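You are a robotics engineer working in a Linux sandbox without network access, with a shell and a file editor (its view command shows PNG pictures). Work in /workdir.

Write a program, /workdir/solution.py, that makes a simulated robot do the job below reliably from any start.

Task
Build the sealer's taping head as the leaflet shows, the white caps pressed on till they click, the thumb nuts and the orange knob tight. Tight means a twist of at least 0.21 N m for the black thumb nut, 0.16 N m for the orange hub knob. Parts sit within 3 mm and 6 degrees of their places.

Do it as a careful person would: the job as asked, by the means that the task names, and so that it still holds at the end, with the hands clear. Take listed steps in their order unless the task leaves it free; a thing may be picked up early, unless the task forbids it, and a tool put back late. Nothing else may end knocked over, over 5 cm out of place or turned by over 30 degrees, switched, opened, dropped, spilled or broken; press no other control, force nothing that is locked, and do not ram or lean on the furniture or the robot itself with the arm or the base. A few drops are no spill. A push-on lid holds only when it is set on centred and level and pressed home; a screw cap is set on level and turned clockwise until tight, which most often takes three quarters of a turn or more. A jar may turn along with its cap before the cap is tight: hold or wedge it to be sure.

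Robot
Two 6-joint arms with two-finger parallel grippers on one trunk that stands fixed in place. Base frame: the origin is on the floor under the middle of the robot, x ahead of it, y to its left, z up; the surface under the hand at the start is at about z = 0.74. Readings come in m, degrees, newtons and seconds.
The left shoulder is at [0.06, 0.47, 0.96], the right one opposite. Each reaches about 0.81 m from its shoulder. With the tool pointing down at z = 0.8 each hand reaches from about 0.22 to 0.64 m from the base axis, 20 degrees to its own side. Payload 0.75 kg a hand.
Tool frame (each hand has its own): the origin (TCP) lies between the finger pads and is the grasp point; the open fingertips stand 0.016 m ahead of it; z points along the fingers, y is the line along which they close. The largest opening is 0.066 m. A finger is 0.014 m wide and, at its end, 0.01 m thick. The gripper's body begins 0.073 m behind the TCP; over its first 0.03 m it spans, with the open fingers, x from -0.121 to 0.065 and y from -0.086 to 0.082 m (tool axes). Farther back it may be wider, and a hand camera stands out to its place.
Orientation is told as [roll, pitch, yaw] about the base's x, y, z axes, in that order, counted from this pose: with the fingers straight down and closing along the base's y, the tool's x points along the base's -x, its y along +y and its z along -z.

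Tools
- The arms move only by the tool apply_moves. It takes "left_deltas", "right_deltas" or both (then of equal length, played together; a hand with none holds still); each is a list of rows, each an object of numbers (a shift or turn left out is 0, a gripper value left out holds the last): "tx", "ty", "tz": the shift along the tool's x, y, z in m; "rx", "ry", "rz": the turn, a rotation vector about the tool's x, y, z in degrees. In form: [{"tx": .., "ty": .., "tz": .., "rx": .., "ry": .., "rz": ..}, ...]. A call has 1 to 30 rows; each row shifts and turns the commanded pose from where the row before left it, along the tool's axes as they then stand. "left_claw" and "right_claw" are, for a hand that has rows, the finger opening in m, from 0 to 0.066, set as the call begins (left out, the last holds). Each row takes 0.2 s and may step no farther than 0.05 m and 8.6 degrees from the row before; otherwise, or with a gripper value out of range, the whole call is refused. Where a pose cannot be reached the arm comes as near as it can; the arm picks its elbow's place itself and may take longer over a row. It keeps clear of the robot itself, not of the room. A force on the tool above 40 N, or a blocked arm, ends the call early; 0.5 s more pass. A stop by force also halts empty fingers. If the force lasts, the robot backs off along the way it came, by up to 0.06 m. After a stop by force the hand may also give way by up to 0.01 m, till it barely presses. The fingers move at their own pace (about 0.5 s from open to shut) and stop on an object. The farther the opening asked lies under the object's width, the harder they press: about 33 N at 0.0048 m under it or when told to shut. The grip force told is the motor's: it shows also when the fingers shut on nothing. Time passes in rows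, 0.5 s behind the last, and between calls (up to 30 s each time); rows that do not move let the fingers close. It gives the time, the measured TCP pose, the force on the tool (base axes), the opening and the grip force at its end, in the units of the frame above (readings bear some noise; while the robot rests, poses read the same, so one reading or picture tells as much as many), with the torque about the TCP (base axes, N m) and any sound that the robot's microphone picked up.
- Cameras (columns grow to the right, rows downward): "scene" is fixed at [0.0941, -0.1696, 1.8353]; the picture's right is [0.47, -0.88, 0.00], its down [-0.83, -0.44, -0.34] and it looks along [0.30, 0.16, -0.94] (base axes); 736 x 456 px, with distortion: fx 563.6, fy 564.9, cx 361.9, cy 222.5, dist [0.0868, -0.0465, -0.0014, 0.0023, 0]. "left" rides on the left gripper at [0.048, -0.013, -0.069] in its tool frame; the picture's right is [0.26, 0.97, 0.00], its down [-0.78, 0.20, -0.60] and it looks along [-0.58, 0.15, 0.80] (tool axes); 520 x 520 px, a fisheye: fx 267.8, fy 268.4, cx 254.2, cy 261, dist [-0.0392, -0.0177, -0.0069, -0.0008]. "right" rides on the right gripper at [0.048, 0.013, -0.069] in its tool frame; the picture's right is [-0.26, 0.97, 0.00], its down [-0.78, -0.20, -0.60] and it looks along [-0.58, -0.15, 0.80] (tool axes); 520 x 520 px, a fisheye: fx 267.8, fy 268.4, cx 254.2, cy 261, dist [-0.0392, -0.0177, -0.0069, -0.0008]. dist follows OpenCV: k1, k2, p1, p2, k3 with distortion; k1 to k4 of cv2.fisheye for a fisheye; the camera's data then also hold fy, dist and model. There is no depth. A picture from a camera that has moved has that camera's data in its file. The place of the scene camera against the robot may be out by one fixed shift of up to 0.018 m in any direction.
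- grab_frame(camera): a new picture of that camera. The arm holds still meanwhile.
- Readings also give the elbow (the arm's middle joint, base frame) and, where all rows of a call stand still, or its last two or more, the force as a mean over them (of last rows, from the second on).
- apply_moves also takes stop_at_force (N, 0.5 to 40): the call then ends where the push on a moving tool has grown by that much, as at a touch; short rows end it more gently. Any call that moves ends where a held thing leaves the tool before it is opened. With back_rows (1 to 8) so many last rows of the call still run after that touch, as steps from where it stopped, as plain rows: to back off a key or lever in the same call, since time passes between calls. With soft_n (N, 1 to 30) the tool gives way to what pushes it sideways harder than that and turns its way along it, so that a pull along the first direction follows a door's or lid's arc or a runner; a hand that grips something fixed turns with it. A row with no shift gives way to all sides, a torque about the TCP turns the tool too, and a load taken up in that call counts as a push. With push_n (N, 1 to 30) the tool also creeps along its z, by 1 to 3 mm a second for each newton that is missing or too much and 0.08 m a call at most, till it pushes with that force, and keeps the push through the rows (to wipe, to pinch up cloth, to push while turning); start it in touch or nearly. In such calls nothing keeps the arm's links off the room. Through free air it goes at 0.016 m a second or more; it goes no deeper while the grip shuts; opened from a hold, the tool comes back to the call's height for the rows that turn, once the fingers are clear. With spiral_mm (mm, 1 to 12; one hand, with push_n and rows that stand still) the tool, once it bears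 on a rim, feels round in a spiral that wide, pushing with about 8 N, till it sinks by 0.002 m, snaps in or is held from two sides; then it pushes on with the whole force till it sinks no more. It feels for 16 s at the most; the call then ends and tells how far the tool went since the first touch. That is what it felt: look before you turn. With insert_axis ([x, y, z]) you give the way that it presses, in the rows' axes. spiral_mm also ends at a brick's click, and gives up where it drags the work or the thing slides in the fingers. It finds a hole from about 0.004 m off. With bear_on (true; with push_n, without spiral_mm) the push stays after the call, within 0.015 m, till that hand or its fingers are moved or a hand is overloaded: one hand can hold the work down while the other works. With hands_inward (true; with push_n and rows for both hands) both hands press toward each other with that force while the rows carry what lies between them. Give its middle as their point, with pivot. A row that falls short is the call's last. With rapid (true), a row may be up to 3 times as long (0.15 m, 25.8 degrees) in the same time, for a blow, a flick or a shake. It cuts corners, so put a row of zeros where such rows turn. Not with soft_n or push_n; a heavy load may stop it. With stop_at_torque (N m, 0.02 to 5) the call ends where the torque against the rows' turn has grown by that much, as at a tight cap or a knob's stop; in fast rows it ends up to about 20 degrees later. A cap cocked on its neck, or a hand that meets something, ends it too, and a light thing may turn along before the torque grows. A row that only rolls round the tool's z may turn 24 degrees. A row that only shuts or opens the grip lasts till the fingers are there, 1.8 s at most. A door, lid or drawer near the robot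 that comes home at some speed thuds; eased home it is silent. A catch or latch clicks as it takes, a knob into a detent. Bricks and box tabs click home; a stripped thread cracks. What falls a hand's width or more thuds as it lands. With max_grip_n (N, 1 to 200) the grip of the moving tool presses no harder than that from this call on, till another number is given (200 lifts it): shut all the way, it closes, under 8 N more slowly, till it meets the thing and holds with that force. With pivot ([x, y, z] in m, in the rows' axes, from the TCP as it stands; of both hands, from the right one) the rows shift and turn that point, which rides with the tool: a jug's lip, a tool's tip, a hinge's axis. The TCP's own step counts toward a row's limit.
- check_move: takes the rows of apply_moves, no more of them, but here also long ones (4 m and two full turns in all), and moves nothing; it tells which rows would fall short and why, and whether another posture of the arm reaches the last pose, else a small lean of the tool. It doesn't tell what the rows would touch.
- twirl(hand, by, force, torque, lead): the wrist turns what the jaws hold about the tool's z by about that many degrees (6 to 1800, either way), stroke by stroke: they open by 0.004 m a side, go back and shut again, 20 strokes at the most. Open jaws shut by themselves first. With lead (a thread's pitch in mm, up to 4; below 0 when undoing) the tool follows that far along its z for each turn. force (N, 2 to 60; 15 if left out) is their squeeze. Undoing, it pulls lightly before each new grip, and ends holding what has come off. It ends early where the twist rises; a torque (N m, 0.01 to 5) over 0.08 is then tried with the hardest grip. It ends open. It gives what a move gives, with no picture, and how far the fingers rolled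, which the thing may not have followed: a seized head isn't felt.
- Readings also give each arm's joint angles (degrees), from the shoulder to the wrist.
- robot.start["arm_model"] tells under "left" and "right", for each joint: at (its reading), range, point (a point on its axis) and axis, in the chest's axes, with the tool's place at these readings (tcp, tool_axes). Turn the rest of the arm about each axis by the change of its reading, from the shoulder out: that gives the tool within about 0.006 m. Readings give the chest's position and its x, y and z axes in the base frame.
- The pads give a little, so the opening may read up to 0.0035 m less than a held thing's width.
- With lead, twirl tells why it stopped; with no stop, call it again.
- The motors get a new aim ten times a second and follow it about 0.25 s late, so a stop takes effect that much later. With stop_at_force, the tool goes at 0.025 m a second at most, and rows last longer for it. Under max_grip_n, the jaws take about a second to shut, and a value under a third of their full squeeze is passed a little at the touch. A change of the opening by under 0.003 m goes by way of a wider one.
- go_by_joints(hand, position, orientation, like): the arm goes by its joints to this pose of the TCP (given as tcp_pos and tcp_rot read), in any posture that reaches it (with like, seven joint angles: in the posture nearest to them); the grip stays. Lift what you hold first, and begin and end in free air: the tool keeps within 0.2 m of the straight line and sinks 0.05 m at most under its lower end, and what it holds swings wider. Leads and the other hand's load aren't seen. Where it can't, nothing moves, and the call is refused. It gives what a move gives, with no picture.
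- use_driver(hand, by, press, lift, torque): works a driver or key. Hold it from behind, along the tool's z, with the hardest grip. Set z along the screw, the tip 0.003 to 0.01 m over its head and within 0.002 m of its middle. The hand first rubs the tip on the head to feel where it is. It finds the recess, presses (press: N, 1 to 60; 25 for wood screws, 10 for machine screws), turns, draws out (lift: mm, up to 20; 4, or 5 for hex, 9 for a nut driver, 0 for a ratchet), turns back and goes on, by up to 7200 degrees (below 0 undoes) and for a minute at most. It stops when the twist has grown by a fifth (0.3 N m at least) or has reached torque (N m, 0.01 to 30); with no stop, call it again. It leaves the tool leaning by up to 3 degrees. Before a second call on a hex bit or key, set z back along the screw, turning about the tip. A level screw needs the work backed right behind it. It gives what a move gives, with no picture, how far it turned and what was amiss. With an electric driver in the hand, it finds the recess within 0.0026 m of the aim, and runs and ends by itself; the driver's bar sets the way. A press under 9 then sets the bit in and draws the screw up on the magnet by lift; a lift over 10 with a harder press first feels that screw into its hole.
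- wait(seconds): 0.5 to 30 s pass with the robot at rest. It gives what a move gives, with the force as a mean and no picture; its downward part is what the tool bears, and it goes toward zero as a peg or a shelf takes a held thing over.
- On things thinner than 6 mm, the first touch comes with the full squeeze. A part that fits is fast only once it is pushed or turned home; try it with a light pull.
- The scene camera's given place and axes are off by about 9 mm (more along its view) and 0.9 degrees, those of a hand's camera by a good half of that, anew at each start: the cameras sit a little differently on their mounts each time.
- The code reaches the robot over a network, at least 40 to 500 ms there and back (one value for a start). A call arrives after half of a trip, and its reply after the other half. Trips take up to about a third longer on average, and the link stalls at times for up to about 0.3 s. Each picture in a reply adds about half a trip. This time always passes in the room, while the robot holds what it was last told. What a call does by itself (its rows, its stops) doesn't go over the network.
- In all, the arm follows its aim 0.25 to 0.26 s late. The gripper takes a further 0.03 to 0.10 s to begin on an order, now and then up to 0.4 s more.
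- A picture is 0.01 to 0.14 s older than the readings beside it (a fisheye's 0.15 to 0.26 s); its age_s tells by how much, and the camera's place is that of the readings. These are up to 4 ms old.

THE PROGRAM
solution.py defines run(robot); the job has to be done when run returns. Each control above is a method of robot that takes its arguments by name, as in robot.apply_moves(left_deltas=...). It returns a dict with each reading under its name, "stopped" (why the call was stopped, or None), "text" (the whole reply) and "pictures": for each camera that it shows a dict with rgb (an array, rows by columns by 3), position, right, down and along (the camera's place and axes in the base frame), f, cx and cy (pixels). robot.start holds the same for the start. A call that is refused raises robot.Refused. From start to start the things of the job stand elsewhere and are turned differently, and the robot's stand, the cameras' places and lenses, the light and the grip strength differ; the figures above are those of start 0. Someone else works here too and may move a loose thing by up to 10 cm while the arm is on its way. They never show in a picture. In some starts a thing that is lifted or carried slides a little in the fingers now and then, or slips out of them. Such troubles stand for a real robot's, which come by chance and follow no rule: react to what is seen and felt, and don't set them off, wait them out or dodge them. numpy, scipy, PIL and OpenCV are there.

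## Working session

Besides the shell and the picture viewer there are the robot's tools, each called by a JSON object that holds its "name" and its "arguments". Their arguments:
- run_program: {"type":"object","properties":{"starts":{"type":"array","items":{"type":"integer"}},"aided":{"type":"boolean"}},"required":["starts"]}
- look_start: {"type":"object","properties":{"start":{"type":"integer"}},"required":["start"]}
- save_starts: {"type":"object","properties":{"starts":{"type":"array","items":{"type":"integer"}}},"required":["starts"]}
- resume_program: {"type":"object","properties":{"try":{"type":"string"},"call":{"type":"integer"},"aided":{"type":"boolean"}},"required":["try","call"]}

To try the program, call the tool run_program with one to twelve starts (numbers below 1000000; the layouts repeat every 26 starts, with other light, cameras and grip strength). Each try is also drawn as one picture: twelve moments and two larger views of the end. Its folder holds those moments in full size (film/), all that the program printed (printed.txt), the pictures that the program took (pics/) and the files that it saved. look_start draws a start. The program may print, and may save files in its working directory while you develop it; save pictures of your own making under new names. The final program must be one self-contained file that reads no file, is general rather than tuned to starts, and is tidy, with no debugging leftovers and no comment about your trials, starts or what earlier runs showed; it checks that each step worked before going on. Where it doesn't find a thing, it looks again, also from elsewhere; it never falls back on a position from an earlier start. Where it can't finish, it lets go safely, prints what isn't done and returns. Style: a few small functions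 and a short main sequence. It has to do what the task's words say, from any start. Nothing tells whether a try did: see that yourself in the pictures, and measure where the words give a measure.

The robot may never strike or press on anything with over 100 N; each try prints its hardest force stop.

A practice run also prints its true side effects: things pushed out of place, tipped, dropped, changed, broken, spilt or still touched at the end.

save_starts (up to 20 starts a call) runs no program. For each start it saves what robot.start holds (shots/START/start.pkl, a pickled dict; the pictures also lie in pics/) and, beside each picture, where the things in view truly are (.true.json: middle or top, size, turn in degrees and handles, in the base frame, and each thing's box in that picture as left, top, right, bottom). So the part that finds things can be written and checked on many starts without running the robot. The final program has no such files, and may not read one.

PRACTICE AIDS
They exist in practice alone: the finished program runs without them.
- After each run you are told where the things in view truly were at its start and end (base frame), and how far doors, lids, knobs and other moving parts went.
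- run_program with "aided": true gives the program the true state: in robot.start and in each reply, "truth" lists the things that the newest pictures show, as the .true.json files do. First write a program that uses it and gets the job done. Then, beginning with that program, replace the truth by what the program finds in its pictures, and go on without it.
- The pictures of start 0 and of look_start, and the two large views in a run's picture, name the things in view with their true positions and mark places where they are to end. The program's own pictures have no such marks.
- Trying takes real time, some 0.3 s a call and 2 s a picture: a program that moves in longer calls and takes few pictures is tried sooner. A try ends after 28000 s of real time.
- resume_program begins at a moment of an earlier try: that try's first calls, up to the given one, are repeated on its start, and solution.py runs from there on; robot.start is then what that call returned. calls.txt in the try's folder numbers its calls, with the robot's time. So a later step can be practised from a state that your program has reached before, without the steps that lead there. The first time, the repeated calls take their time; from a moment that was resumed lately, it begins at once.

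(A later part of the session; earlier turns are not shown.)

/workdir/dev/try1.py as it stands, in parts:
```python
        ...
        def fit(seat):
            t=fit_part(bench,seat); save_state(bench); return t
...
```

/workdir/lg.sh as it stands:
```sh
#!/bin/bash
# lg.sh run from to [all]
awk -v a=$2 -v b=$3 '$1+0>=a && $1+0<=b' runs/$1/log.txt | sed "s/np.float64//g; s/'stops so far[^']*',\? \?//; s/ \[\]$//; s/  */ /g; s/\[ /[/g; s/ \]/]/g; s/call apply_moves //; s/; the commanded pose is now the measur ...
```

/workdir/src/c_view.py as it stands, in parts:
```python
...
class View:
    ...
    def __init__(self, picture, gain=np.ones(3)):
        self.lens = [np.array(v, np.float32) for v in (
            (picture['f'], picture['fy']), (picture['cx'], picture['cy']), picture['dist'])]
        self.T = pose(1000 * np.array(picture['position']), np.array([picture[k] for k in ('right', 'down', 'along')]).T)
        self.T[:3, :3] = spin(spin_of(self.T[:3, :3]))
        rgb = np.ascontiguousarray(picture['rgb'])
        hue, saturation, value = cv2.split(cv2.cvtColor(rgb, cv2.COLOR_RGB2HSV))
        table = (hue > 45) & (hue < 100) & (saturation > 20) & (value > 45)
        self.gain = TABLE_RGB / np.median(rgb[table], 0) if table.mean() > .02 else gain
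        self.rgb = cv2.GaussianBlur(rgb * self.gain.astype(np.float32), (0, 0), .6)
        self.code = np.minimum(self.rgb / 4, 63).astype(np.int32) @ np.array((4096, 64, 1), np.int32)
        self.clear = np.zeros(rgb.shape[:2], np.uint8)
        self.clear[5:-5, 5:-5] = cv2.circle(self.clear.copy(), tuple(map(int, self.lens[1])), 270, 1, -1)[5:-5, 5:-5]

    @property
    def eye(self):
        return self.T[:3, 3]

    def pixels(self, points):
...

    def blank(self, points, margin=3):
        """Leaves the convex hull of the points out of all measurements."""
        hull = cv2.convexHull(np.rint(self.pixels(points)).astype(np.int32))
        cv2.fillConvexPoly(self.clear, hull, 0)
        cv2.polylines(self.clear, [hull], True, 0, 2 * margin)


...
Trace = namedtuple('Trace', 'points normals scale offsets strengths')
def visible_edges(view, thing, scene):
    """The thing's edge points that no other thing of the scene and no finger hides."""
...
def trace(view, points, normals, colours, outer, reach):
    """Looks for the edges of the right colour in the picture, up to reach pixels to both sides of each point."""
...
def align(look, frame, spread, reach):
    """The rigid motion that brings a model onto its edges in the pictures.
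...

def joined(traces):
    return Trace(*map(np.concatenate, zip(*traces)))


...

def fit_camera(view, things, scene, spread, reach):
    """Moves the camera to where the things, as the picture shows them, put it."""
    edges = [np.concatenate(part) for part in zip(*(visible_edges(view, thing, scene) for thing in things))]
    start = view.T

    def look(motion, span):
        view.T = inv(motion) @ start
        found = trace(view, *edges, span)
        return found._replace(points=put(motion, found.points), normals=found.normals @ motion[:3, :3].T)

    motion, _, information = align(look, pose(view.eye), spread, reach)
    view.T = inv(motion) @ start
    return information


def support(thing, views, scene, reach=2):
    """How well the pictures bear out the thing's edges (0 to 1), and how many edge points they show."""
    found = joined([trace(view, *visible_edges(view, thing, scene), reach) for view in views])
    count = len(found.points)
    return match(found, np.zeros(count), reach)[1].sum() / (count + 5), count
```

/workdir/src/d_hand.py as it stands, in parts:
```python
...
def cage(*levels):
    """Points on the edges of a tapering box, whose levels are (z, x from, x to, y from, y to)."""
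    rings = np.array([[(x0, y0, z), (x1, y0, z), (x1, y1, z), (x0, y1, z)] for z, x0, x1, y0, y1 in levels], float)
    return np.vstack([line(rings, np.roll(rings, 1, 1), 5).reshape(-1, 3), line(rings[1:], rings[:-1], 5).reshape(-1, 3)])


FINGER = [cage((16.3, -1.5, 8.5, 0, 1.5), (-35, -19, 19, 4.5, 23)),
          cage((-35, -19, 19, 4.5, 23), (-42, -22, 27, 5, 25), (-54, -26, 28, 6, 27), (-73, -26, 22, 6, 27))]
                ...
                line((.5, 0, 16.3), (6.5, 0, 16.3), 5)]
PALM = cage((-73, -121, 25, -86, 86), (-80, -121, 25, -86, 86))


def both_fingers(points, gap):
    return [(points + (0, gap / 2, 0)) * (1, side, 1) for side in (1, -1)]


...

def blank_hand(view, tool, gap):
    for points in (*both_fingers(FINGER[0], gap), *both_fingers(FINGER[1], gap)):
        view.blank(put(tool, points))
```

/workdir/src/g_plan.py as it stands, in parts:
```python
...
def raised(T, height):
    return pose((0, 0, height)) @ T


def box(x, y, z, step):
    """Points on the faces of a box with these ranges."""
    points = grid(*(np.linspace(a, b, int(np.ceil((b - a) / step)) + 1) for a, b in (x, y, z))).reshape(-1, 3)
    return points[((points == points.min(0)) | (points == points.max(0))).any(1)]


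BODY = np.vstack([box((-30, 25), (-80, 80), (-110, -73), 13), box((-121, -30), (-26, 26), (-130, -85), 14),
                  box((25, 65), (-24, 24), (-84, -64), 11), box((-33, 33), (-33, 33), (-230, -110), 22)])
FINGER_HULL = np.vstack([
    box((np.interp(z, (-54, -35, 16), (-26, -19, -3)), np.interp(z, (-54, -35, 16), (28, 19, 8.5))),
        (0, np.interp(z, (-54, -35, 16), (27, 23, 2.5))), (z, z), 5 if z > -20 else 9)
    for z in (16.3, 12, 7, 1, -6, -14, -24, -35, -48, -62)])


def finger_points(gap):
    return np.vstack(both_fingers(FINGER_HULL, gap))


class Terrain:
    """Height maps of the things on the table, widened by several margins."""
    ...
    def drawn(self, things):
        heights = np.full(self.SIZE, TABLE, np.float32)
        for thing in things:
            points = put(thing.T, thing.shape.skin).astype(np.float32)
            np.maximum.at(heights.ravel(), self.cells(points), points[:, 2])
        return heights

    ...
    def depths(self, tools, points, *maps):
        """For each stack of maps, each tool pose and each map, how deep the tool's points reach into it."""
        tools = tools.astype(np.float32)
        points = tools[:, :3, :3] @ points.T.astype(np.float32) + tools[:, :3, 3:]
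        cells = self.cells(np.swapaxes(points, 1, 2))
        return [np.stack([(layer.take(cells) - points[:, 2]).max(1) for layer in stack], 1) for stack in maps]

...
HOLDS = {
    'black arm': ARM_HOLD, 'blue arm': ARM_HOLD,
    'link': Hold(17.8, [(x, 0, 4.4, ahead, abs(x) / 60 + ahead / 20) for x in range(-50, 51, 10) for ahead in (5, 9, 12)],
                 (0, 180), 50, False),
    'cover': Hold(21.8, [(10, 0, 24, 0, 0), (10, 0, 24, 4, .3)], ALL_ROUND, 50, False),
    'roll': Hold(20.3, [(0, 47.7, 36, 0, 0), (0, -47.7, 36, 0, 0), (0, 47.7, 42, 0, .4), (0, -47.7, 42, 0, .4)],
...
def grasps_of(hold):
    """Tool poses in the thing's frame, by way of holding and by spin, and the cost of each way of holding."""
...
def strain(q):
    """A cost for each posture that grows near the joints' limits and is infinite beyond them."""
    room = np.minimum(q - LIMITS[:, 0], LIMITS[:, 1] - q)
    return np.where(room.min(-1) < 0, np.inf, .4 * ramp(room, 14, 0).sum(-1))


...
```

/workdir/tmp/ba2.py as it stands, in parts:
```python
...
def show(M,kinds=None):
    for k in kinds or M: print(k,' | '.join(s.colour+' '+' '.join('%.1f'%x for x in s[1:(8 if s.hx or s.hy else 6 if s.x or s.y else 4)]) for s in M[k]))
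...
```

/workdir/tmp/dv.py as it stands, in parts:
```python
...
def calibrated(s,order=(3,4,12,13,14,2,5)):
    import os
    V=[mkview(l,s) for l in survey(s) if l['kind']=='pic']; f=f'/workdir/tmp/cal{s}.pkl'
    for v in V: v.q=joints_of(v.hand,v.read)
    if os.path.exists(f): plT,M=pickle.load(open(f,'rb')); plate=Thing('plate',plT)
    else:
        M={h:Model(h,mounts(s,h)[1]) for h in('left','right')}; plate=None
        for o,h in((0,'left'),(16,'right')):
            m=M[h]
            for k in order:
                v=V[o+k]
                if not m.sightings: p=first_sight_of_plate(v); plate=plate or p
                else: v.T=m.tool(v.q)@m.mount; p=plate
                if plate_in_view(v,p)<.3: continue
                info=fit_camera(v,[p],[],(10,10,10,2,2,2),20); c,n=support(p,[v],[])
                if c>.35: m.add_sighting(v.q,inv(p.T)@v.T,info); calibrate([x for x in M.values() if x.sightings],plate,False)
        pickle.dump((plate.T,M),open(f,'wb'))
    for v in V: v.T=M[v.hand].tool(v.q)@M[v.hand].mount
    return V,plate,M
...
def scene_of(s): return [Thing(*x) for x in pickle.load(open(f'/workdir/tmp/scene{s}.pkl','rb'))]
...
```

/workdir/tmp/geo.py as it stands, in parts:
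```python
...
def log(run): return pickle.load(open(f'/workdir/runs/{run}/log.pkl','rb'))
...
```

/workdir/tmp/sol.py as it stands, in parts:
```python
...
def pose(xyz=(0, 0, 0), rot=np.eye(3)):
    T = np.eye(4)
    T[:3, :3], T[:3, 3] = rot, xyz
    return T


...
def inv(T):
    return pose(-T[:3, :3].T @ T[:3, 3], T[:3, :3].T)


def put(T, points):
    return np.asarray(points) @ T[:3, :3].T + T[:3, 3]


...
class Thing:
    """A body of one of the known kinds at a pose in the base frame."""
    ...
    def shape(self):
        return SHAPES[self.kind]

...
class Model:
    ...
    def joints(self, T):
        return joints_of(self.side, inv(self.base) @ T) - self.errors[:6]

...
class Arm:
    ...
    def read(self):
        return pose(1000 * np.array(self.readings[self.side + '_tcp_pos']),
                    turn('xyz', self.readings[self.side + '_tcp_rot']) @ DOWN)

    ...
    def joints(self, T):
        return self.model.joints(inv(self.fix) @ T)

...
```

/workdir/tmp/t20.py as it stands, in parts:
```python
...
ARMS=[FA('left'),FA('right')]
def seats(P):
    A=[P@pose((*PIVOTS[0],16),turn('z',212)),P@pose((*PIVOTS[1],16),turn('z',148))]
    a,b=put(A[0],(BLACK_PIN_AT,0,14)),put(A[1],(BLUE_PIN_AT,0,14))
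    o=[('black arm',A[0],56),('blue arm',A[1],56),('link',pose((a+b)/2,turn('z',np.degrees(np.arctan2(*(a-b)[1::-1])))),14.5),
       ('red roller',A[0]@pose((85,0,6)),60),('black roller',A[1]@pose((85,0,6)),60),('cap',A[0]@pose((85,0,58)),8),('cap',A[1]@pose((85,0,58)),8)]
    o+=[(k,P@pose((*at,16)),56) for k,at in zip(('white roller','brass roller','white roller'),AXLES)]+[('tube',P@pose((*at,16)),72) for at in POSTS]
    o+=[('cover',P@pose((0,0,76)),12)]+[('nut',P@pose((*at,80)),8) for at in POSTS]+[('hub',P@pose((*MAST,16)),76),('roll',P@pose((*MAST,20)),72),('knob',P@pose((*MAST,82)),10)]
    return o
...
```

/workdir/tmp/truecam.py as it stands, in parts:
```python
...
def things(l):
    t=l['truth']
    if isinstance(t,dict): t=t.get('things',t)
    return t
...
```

View /workdir/tmp/m0.png

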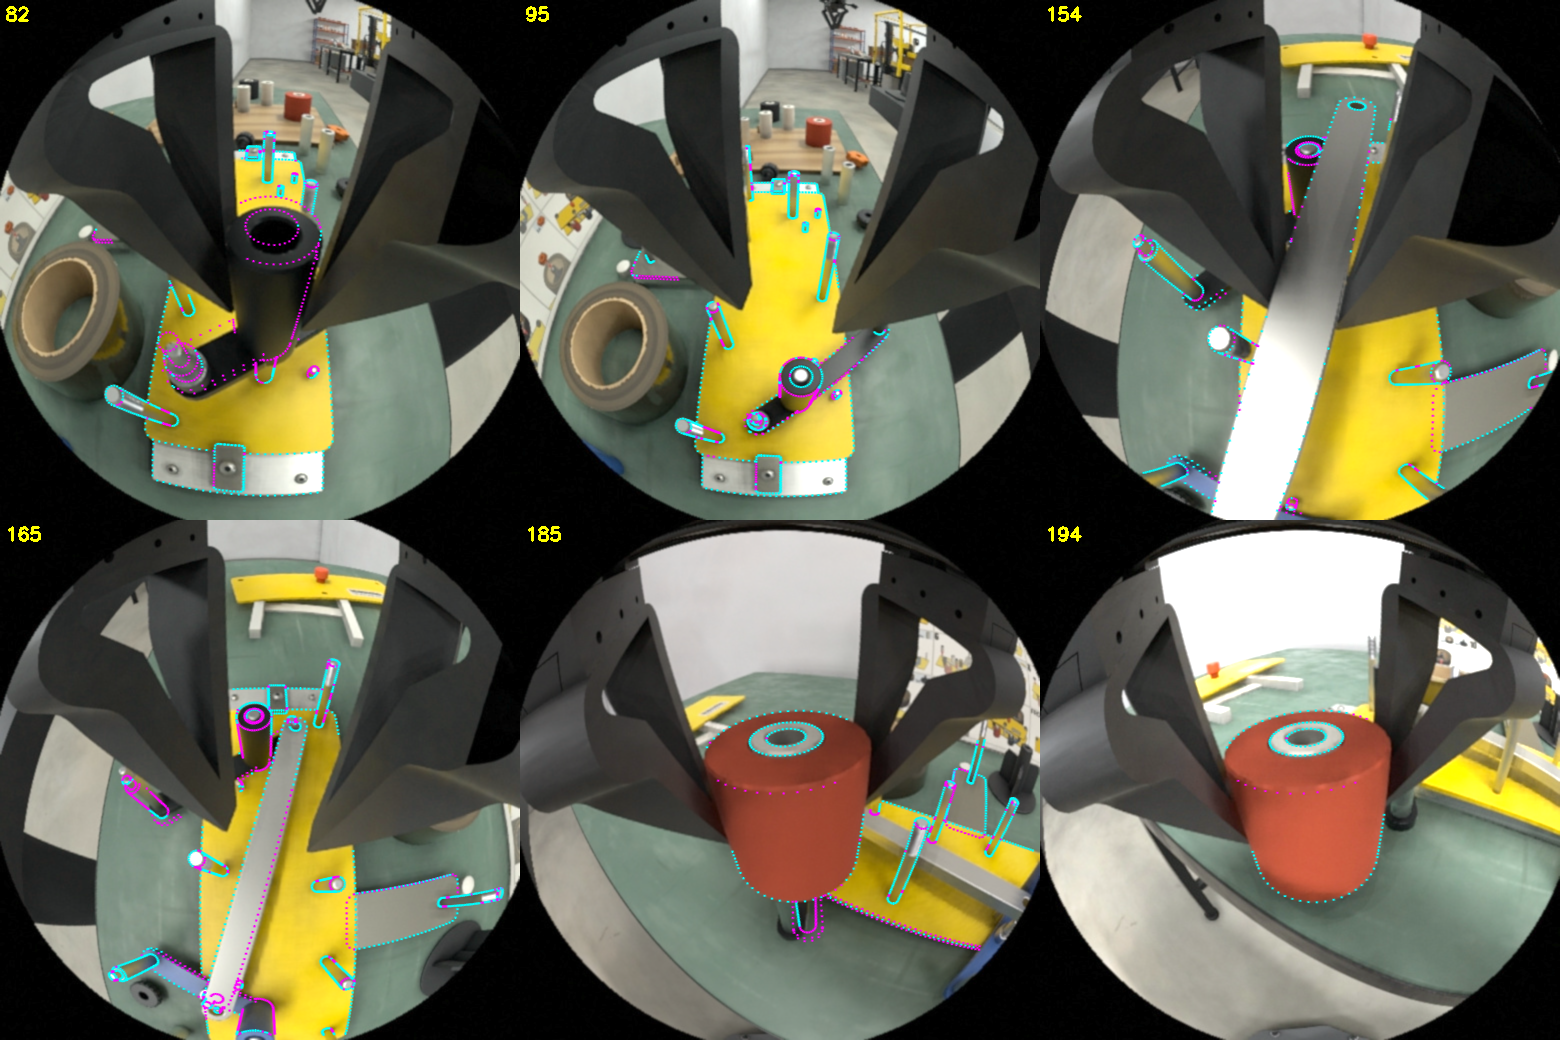

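```bash
cd /workdir; W=150 ./lg.sh 011_start0 66 88 all | grep -v claw | grep 'fit\|cam\|TOUCH\|n5\|n2[0-9]'; grep -h ' fit ' runs/011_start0/log.txt | awk '$1>100 && $1<200' | sed 's/  */ /g' | cut -c12-120; cd tmp; python3 sv.py 011_start0 1 77 121 127 011_start2 91 120 135; python3 -c "
import json; d=json.load(open('/workdir/shots/0/pics/000_left.true.json')); print(d['things'][0])"
```

```text
 66 166.6 fit black arm v66 moved [-0.8 -0.5 0.4] [-0.04 0.08 0.22] sup 0.41/315 at [429.9 260.5 773.1]
 68 168.7 fit black arm v68 moved [0.2 0.2 -0.8] [0.03 -0.16 -0.34] sup 0.41/283 at [430.2 260.8 772.3]
 70 172.3 l free n5 to [405.3 264.7 779.] miss [-0.8 0.5 0.5] [-0.05 -0.26 -0.06] F[2.3 -0.6 3.7]
 77 187.3 fit black arm v77 moved [-0.6 0.2 3.9] [-0.55 3.9 -1.15] sup 0.25/205 at [393.2 135. 860.7]
 77 187.3 cam v77 moved [0.9 -0.3 2.3] [-0.21 -0.27 0.01] sup ['0.52/692']
 82 193.2 fit black arm v82 moved [-0.4 0.2 0.4] [-0.5 0.62 -0.61] sup 0.28/207 at [393.6 134.5 849.9]
 82 193.2 cam v82 moved [-1.1 0.6 -2.9] [0.27 0.23 -0.02] sup ['0.51/693']
 88 201.7 l TOUCH n4 to [414.5 149.2 804.7] miss [2.3 -1.3 6.6] [-0.21 -0.41 -0.1] F[3.6 -1.9 16.5]
fit blue arm v107 moved [-0.3 0.2 -0.2] [-0.44 0.45 -0.53] sup 0.40/239 at [537.3 251.3 798.6]
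fit blue arm v114 moved [ 1.1 0.4 -1.1] [-0. -0.01 -1.43] sup 0.58/263 at [537. 252.4 771.7]
fit blue arm v116 moved [-0.3 -0.2 0.7] [0.06 0. 0.02] sup 0.53/260 at [536.8 252.2 772.4]
fit blue arm v121 moved [-0.1 0.2 -0.9] [-0.05 0.51 -0.52] sup 0.30/202 at [378.6 -27.4 865.8]
fit blue arm v127 moved [ 0.1 0.2 -0.1] [ 0.18 0.17 -0.18] sup 0.30/203 at [379.2 -28.4 851.3]
fit blue arm v139 moved [ 0.2 -0. -0.4] [ 0.36 -0.15 0.36] sup 0.29/257 at [379. -28.8 788.5]
fit link v141 moved [0.3 0.1 0.1] [-0.02 -0.07 -0.03] sup 0.59/213 at [475.2 341.5 761.1]
fit link v143 moved [-0.3 0.1 -0.3] [-0.04 -0.09 -0.01] sup 0.57/167 at [474.9 341.6 760.8]
fit link v148 moved [0.7 0.4 1.7] [-0.09 -1.16 0.14] sup 0.53/99 at [412.7 66.5 837. ]
fit black arm v148 moved [ 0.1 0. -0. ] [-0. 0.01 -0. ] sup 0.35/193 at [393.4 133. 788.8]
fit blue arm v148 moved [0. 0. 0.] [ 0. -0. 5.14] sup 0.39/100 at [377.1 -32.2 788.8]
fit link v154 moved [0.5 0. 0.2] [-0.11 -0.23 0.02] sup 0.62/98 at [411.2 65.6 822.8]
fit black arm v154 moved [ 0.1 -0. 0. ] [ 0. 0. -0.12] sup 0.35/215 at [393.3 133. 788.8]
fit blue arm v154 moved [0. 0. 0.] [ 0. -0. 0.16] sup 0.44/77 at [377.1 -32.3 788.8]
fit black arm v165 moved [ 0. 0. -0.] [-0.01 -0. -4.12] sup 0.15/279 at [392.2 134.5 788.8]
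fit blue arm v165 moved [0. 0. 0.] [-0. 0. 0.26] sup 0.32/261 at [376.9 -32.5 788.8]
fit link v165 moved [ 0.3 -4.3 -2.7] [ 1.26 -1.28 -0.22] sup 0.39/142 at [415.7 65.6 771.7]
fit red roller v169 moved [ 0.1 0.2 -0.9] [ 0.03 -0.06 0. ] sup 0.74/198 at [ 362.8 -282.6 774.2]
fit red roller v171 moved [0.1 0.2 0.1] [0.09 0. 0.02] sup 0.69/198 at [ 362.9 -282.5 774.2]
fit red roller v179 moved [-0.7 -0.2 -0.8] [ 0.06 -0.9 -0.13] sup 0.72/151 at [341.3 100.9 867.3]
fit black arm v179 moved [-0. 0. 0.] [-0. -0. 1.84] sup 0.15/73 at [392.7 133.8 788.8]
fit red roller v185 moved [-0. -0. 0.] [ 0.02 0.03 -0.02] sup 0.71/151 at [345.6 102.6 857.2]
fit black arm v185 moved [ 0. 0. -0.] [-0. 0. 0.04] sup 0.14/73 at [392.7 133.8 788.8]
fit red roller v194 moved [ 0.1 -0. -0.1] [ 0.07 0. -0.09] sup 0.72/151 at [295.3 134.4 788.7]
{'name': 'black swing arm', 'centre': [0.431, 0.262, 0.773], 'size': [0.135, 0.022, 0.066], 'yaw': -6.0, 'tilt': 0, 'foot_top_z': [0.74, 0.806], 'box': [236, 125, 282, 221]}
```

View /workdir/tmp/m0.png

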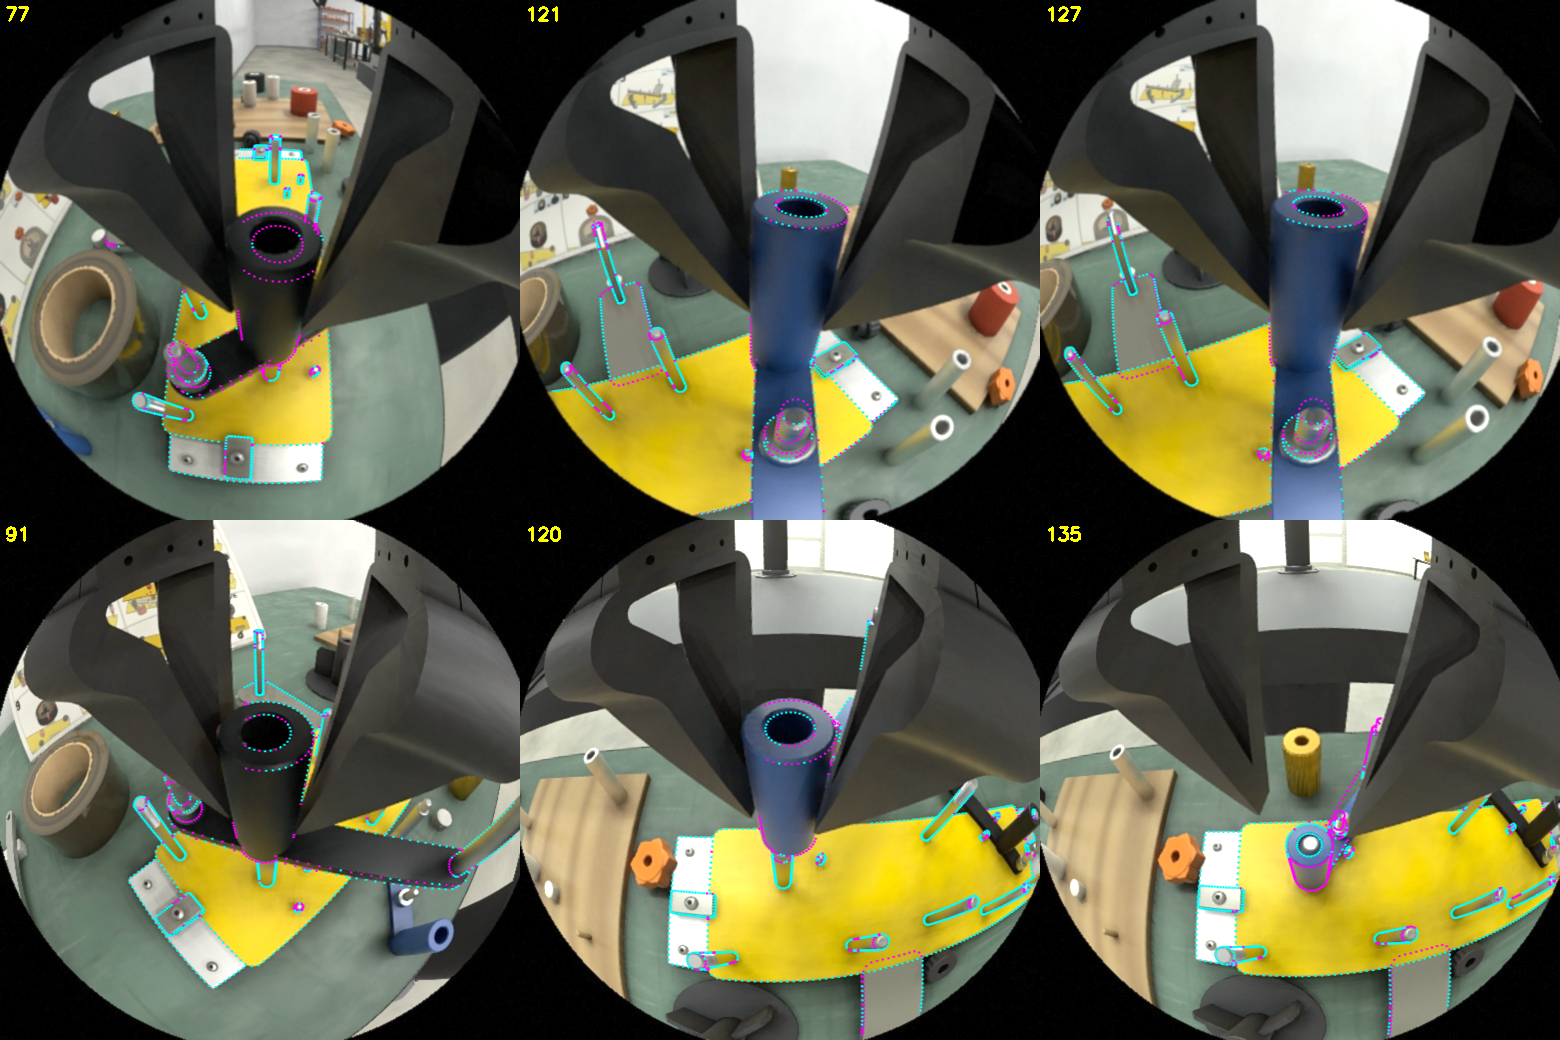

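```bash
cd /workdir
python3 - <<'EOF'
s=open('src/c_view.py').read()
a=s.index('def joined(traces):'); b=s.index('def fit_camera(')
s=s[:a]+'''def traced(things, views, scene, reach):
    traces = [trace(view, *visible_edges(view, thing, scene), reach) for view in views for thing in things]
    return Trace(*map(np.concatenate, zip(*traces)))


def fit_things(things, views, scene, spread, reach, frame=None):
    """Moves things, as one body, to where the pictures show them; about the first's centre unless a frame is given."""
    starts = [thing.T for thing in things]

    def look(motion, span):
        for thing, start in zip(things, starts):
            thing.T = motion @ start
        return traced(things, views, scene, span)

    motion = align(look, pose(things[0].centre) if frame is None else frame, spread, reach)[0]
    for thing, start in zip(things, starts):
        thing.T = motion @ start


def search_fit(things, views, scene, spread, frame, offsets):
    """Fits things from where they are and from the most promising offsets (in the frame); keeps the best fit."""
    starts = [thing.T for thing in things]

    def shifted(offset):
        for thing, start in zip(things, starts):
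            thing.T = frame @ offset @ inv(frame) @ start
        return things

    fits = []
    for k, offset in enumerate([np.eye(4)] + sorted(offsets, key=lambda o: -support(shifted(o), views, scene, 5)[0])[:3]):
        fit_things(shifted(offset), views, scene, spread, 10, frame)
        fits.append((*support(things, views, scene), .93 if k else 1, [thing.T for thing in things]))
    score, _, _, best = max(fits, key=lambda fit: fit[0] * fit[1] ** .5 * fit[2])
    for thing, T in zip(things, best):
        thing.T = T
    return score


'''+s[b:]
s=s.replace('''def support(thing, views, scene, reach=2):
    """How well the pictures bear out the thing's edges (0 to 1), and how many edge points they show."""
    found = joined([trace(view, *visible_edges(view, thing, scene), reach) for view in views])
''','''def support(things, views, scene, reach=2):
    """How well the pictures bear out the things' edges (0 to 1), and how many edge points they show."""
    found = traced(things, views, scene, reach)
''')
s=s.replace("        self.clear = np.zeros(rgb.shape[:2], np.uint8)\n        self.clear[5:-5, 5:-5] = cv2.circle(self.clear.copy(), tuple(map(int, self.lens[1])), 270, 1, -1)[5:-5, 5:-5]\n",
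"        self.lit = np.zeros(rgb.shape[:2], np.uint8)\n        self.lit[5:-5, 5:-5] = cv2.circle(self.lit.copy(), tuple(map(int, self.lens[1])), 270, 1, -1)[5:-5, 5:-5]\n        self.clear = self.lit\n")
s=s.replace('''    def blank(self, points, margin=3):
        """Leaves the convex hull of the points out of all measurements."""
        hull = cv2.convexHull(np.rint(self.pixels(points)).astype(np.int32))
        cv2.fillConvexPoly(self.clear, hull, 0)
        cv2.polylines(self.clear, [hull], True, 0, 2 * margin)
''','''    def blank(self, bodies, margin):
        """Leaves the convex hulls of these sets of points, and nothing else, out of all measurements."""
        self.clear = self.lit.copy()
        for points in bodies:
            hull = cv2.convexHull(np.rint(self.pixels(points)).astype(np.int32))
            cv2.fillConvexPoly(self.clear, hull, 0)
            cv2.polylines(self.clear, [hull], True, 0, 2 * margin)
''')
open('src/c_view.py','w').write(s)
s=open('src/d_hand.py').read()
a=s.index('def blank_hand')
s=s[:a]+'''def blank_hand(view, tool, gap, only_front=False):
    """Masks the fingers in a view; only their front faces hide what is held between them."""
    parts = [part[part[:, 0] > 8] if only_front else part for part in FINGER]
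    view.blank([put(tool, points) for part in parts for points in both_fingers(part, gap)], 3)
'''
s=s.replace("PALM = cage((-73, -121, 25, -86, 86), (-80, -121, 25, -86, 86))\n","")
open('src/d_hand.py','w').write(s)
import re
s=open('src/f_find.py').read()
s=re.sub(r"fit_thing\((\w+),",r"fit_things([\1],",s)
s=re.sub(r"support\((plate|thing|rack|entry\[1\]),",r"support([\1],",s)
open('src/f_find.py','w').write(s)
s=open('src/g_plan.py').read()
a=s.index('FINGER_HULL = '); b=s.index('def finger_points')
s=s[:a]+'''FINGER_HULL = np.vstack([
    box((np.interp(z, (-54, -35, 0, 16), (-26, -19, -7, -6)), np.interp(z, (-54, -35, 0, 16), (28, 19, 12, 9))),
        (0, np.interp(z, (-54, -35, 0), (27, 23, 10))), (z, z), 5.1 if z > -20 else 9)
    for z in (16.3, 11, 5, -1, -8, -16, -25, -35, -48, -62)])


'''+s[b:]
open('src/g_plan.py','w').write(s)
s=open('tmp/dv.py').read()
s=s.replace("support(p,[v],[])","support([p],[v],[])"); open('tmp/dv.py','w').write(s)
EOF
python3 build.py; cd tmp; cat > t21.py <<'EOF'
from t20 import *
S=scene_of(5); P=S[0].T; ot=None
SE=seats(P); sc=[S[0]]+[Thing(k,T) for k,T,e in SE[:-2]]; ter=Terrain(sc); hold=HOLDS['roll']; G,hc=grasps_of(hold)
for drop in(0,12,24):
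    T=raised(SE[-2][1],drop); tools=(T@G).reshape(-1,4,4); c=np.array([strain(a.model.joints(tools)) for a in ARMS]).min(0); ok=np.isfinite(c); tl=tools[ok]; itself=ter.drawn([Thing('roll',T)])
    f=ter.depths(tl,finger_points(27.3),ter.for_fingers,[itself]); b=ter.depths(tl,BODY,ter.for_body,[itself+3])
    print(drop,ok.sum(),[(x<=0).sum(0) for x in f+b],f[0].min(0),f[1].min())
EOF
python3 t21.py
```

```text
0 236 [array([43, 15, 11]), array([59]), array([112,  87,  56]), array([236])] [-18.41  -5.32  -4.96] -16.015442
12 230 [array([106,  68,  52]), array([57]), array([132, 117,  92]), array([230])] [-30.41 -17.32 -16.96] -16.015442
24 224 [array([217, 193, 171]), array([55]), array([156, 147, 111]), array([224])] [-42.41 -29.32 -28.96] -16.015442
```

```bash
cd /workdir; ls; wc -l src/*.py dev/*.py; cat build.py
```

```text
build.py
dev
ex1.py
ex2.py
ex3.py
ex4.py
lg.sh
lib0.py
pics
runs
shots
solution.py
src
start0
tmp
  185 src/a_base.py
   60 src/b_parts.py
  217 src/c_view.py
   60 src/d_hand.py
  103 src/e_kinematics.py
  207 src/f_find.py
  216 src/g_plan.py
  153 src/h_arm.py
  110 src/i_bench.py
  174 src/j_skills.py
   83 dev/log.py
   27 dev/play1.py
   34 dev/survey1.py
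   12 dev/try1.py
 1641 total
import glob,sys
src=''.join(open(f).read() for f in sorted(glob.glob('/workdir/src/*.py')))
open('/workdir/tmp/sol.py','w').write(src)
if len(sys.argv)>1:
    extra=''.join('\n\n'+open('/workdir/dev/'+a+'.py').read() for a in sys.argv[1:] if a!='final')
    open('/workdir/solution.py','w').write(src+extra)
```

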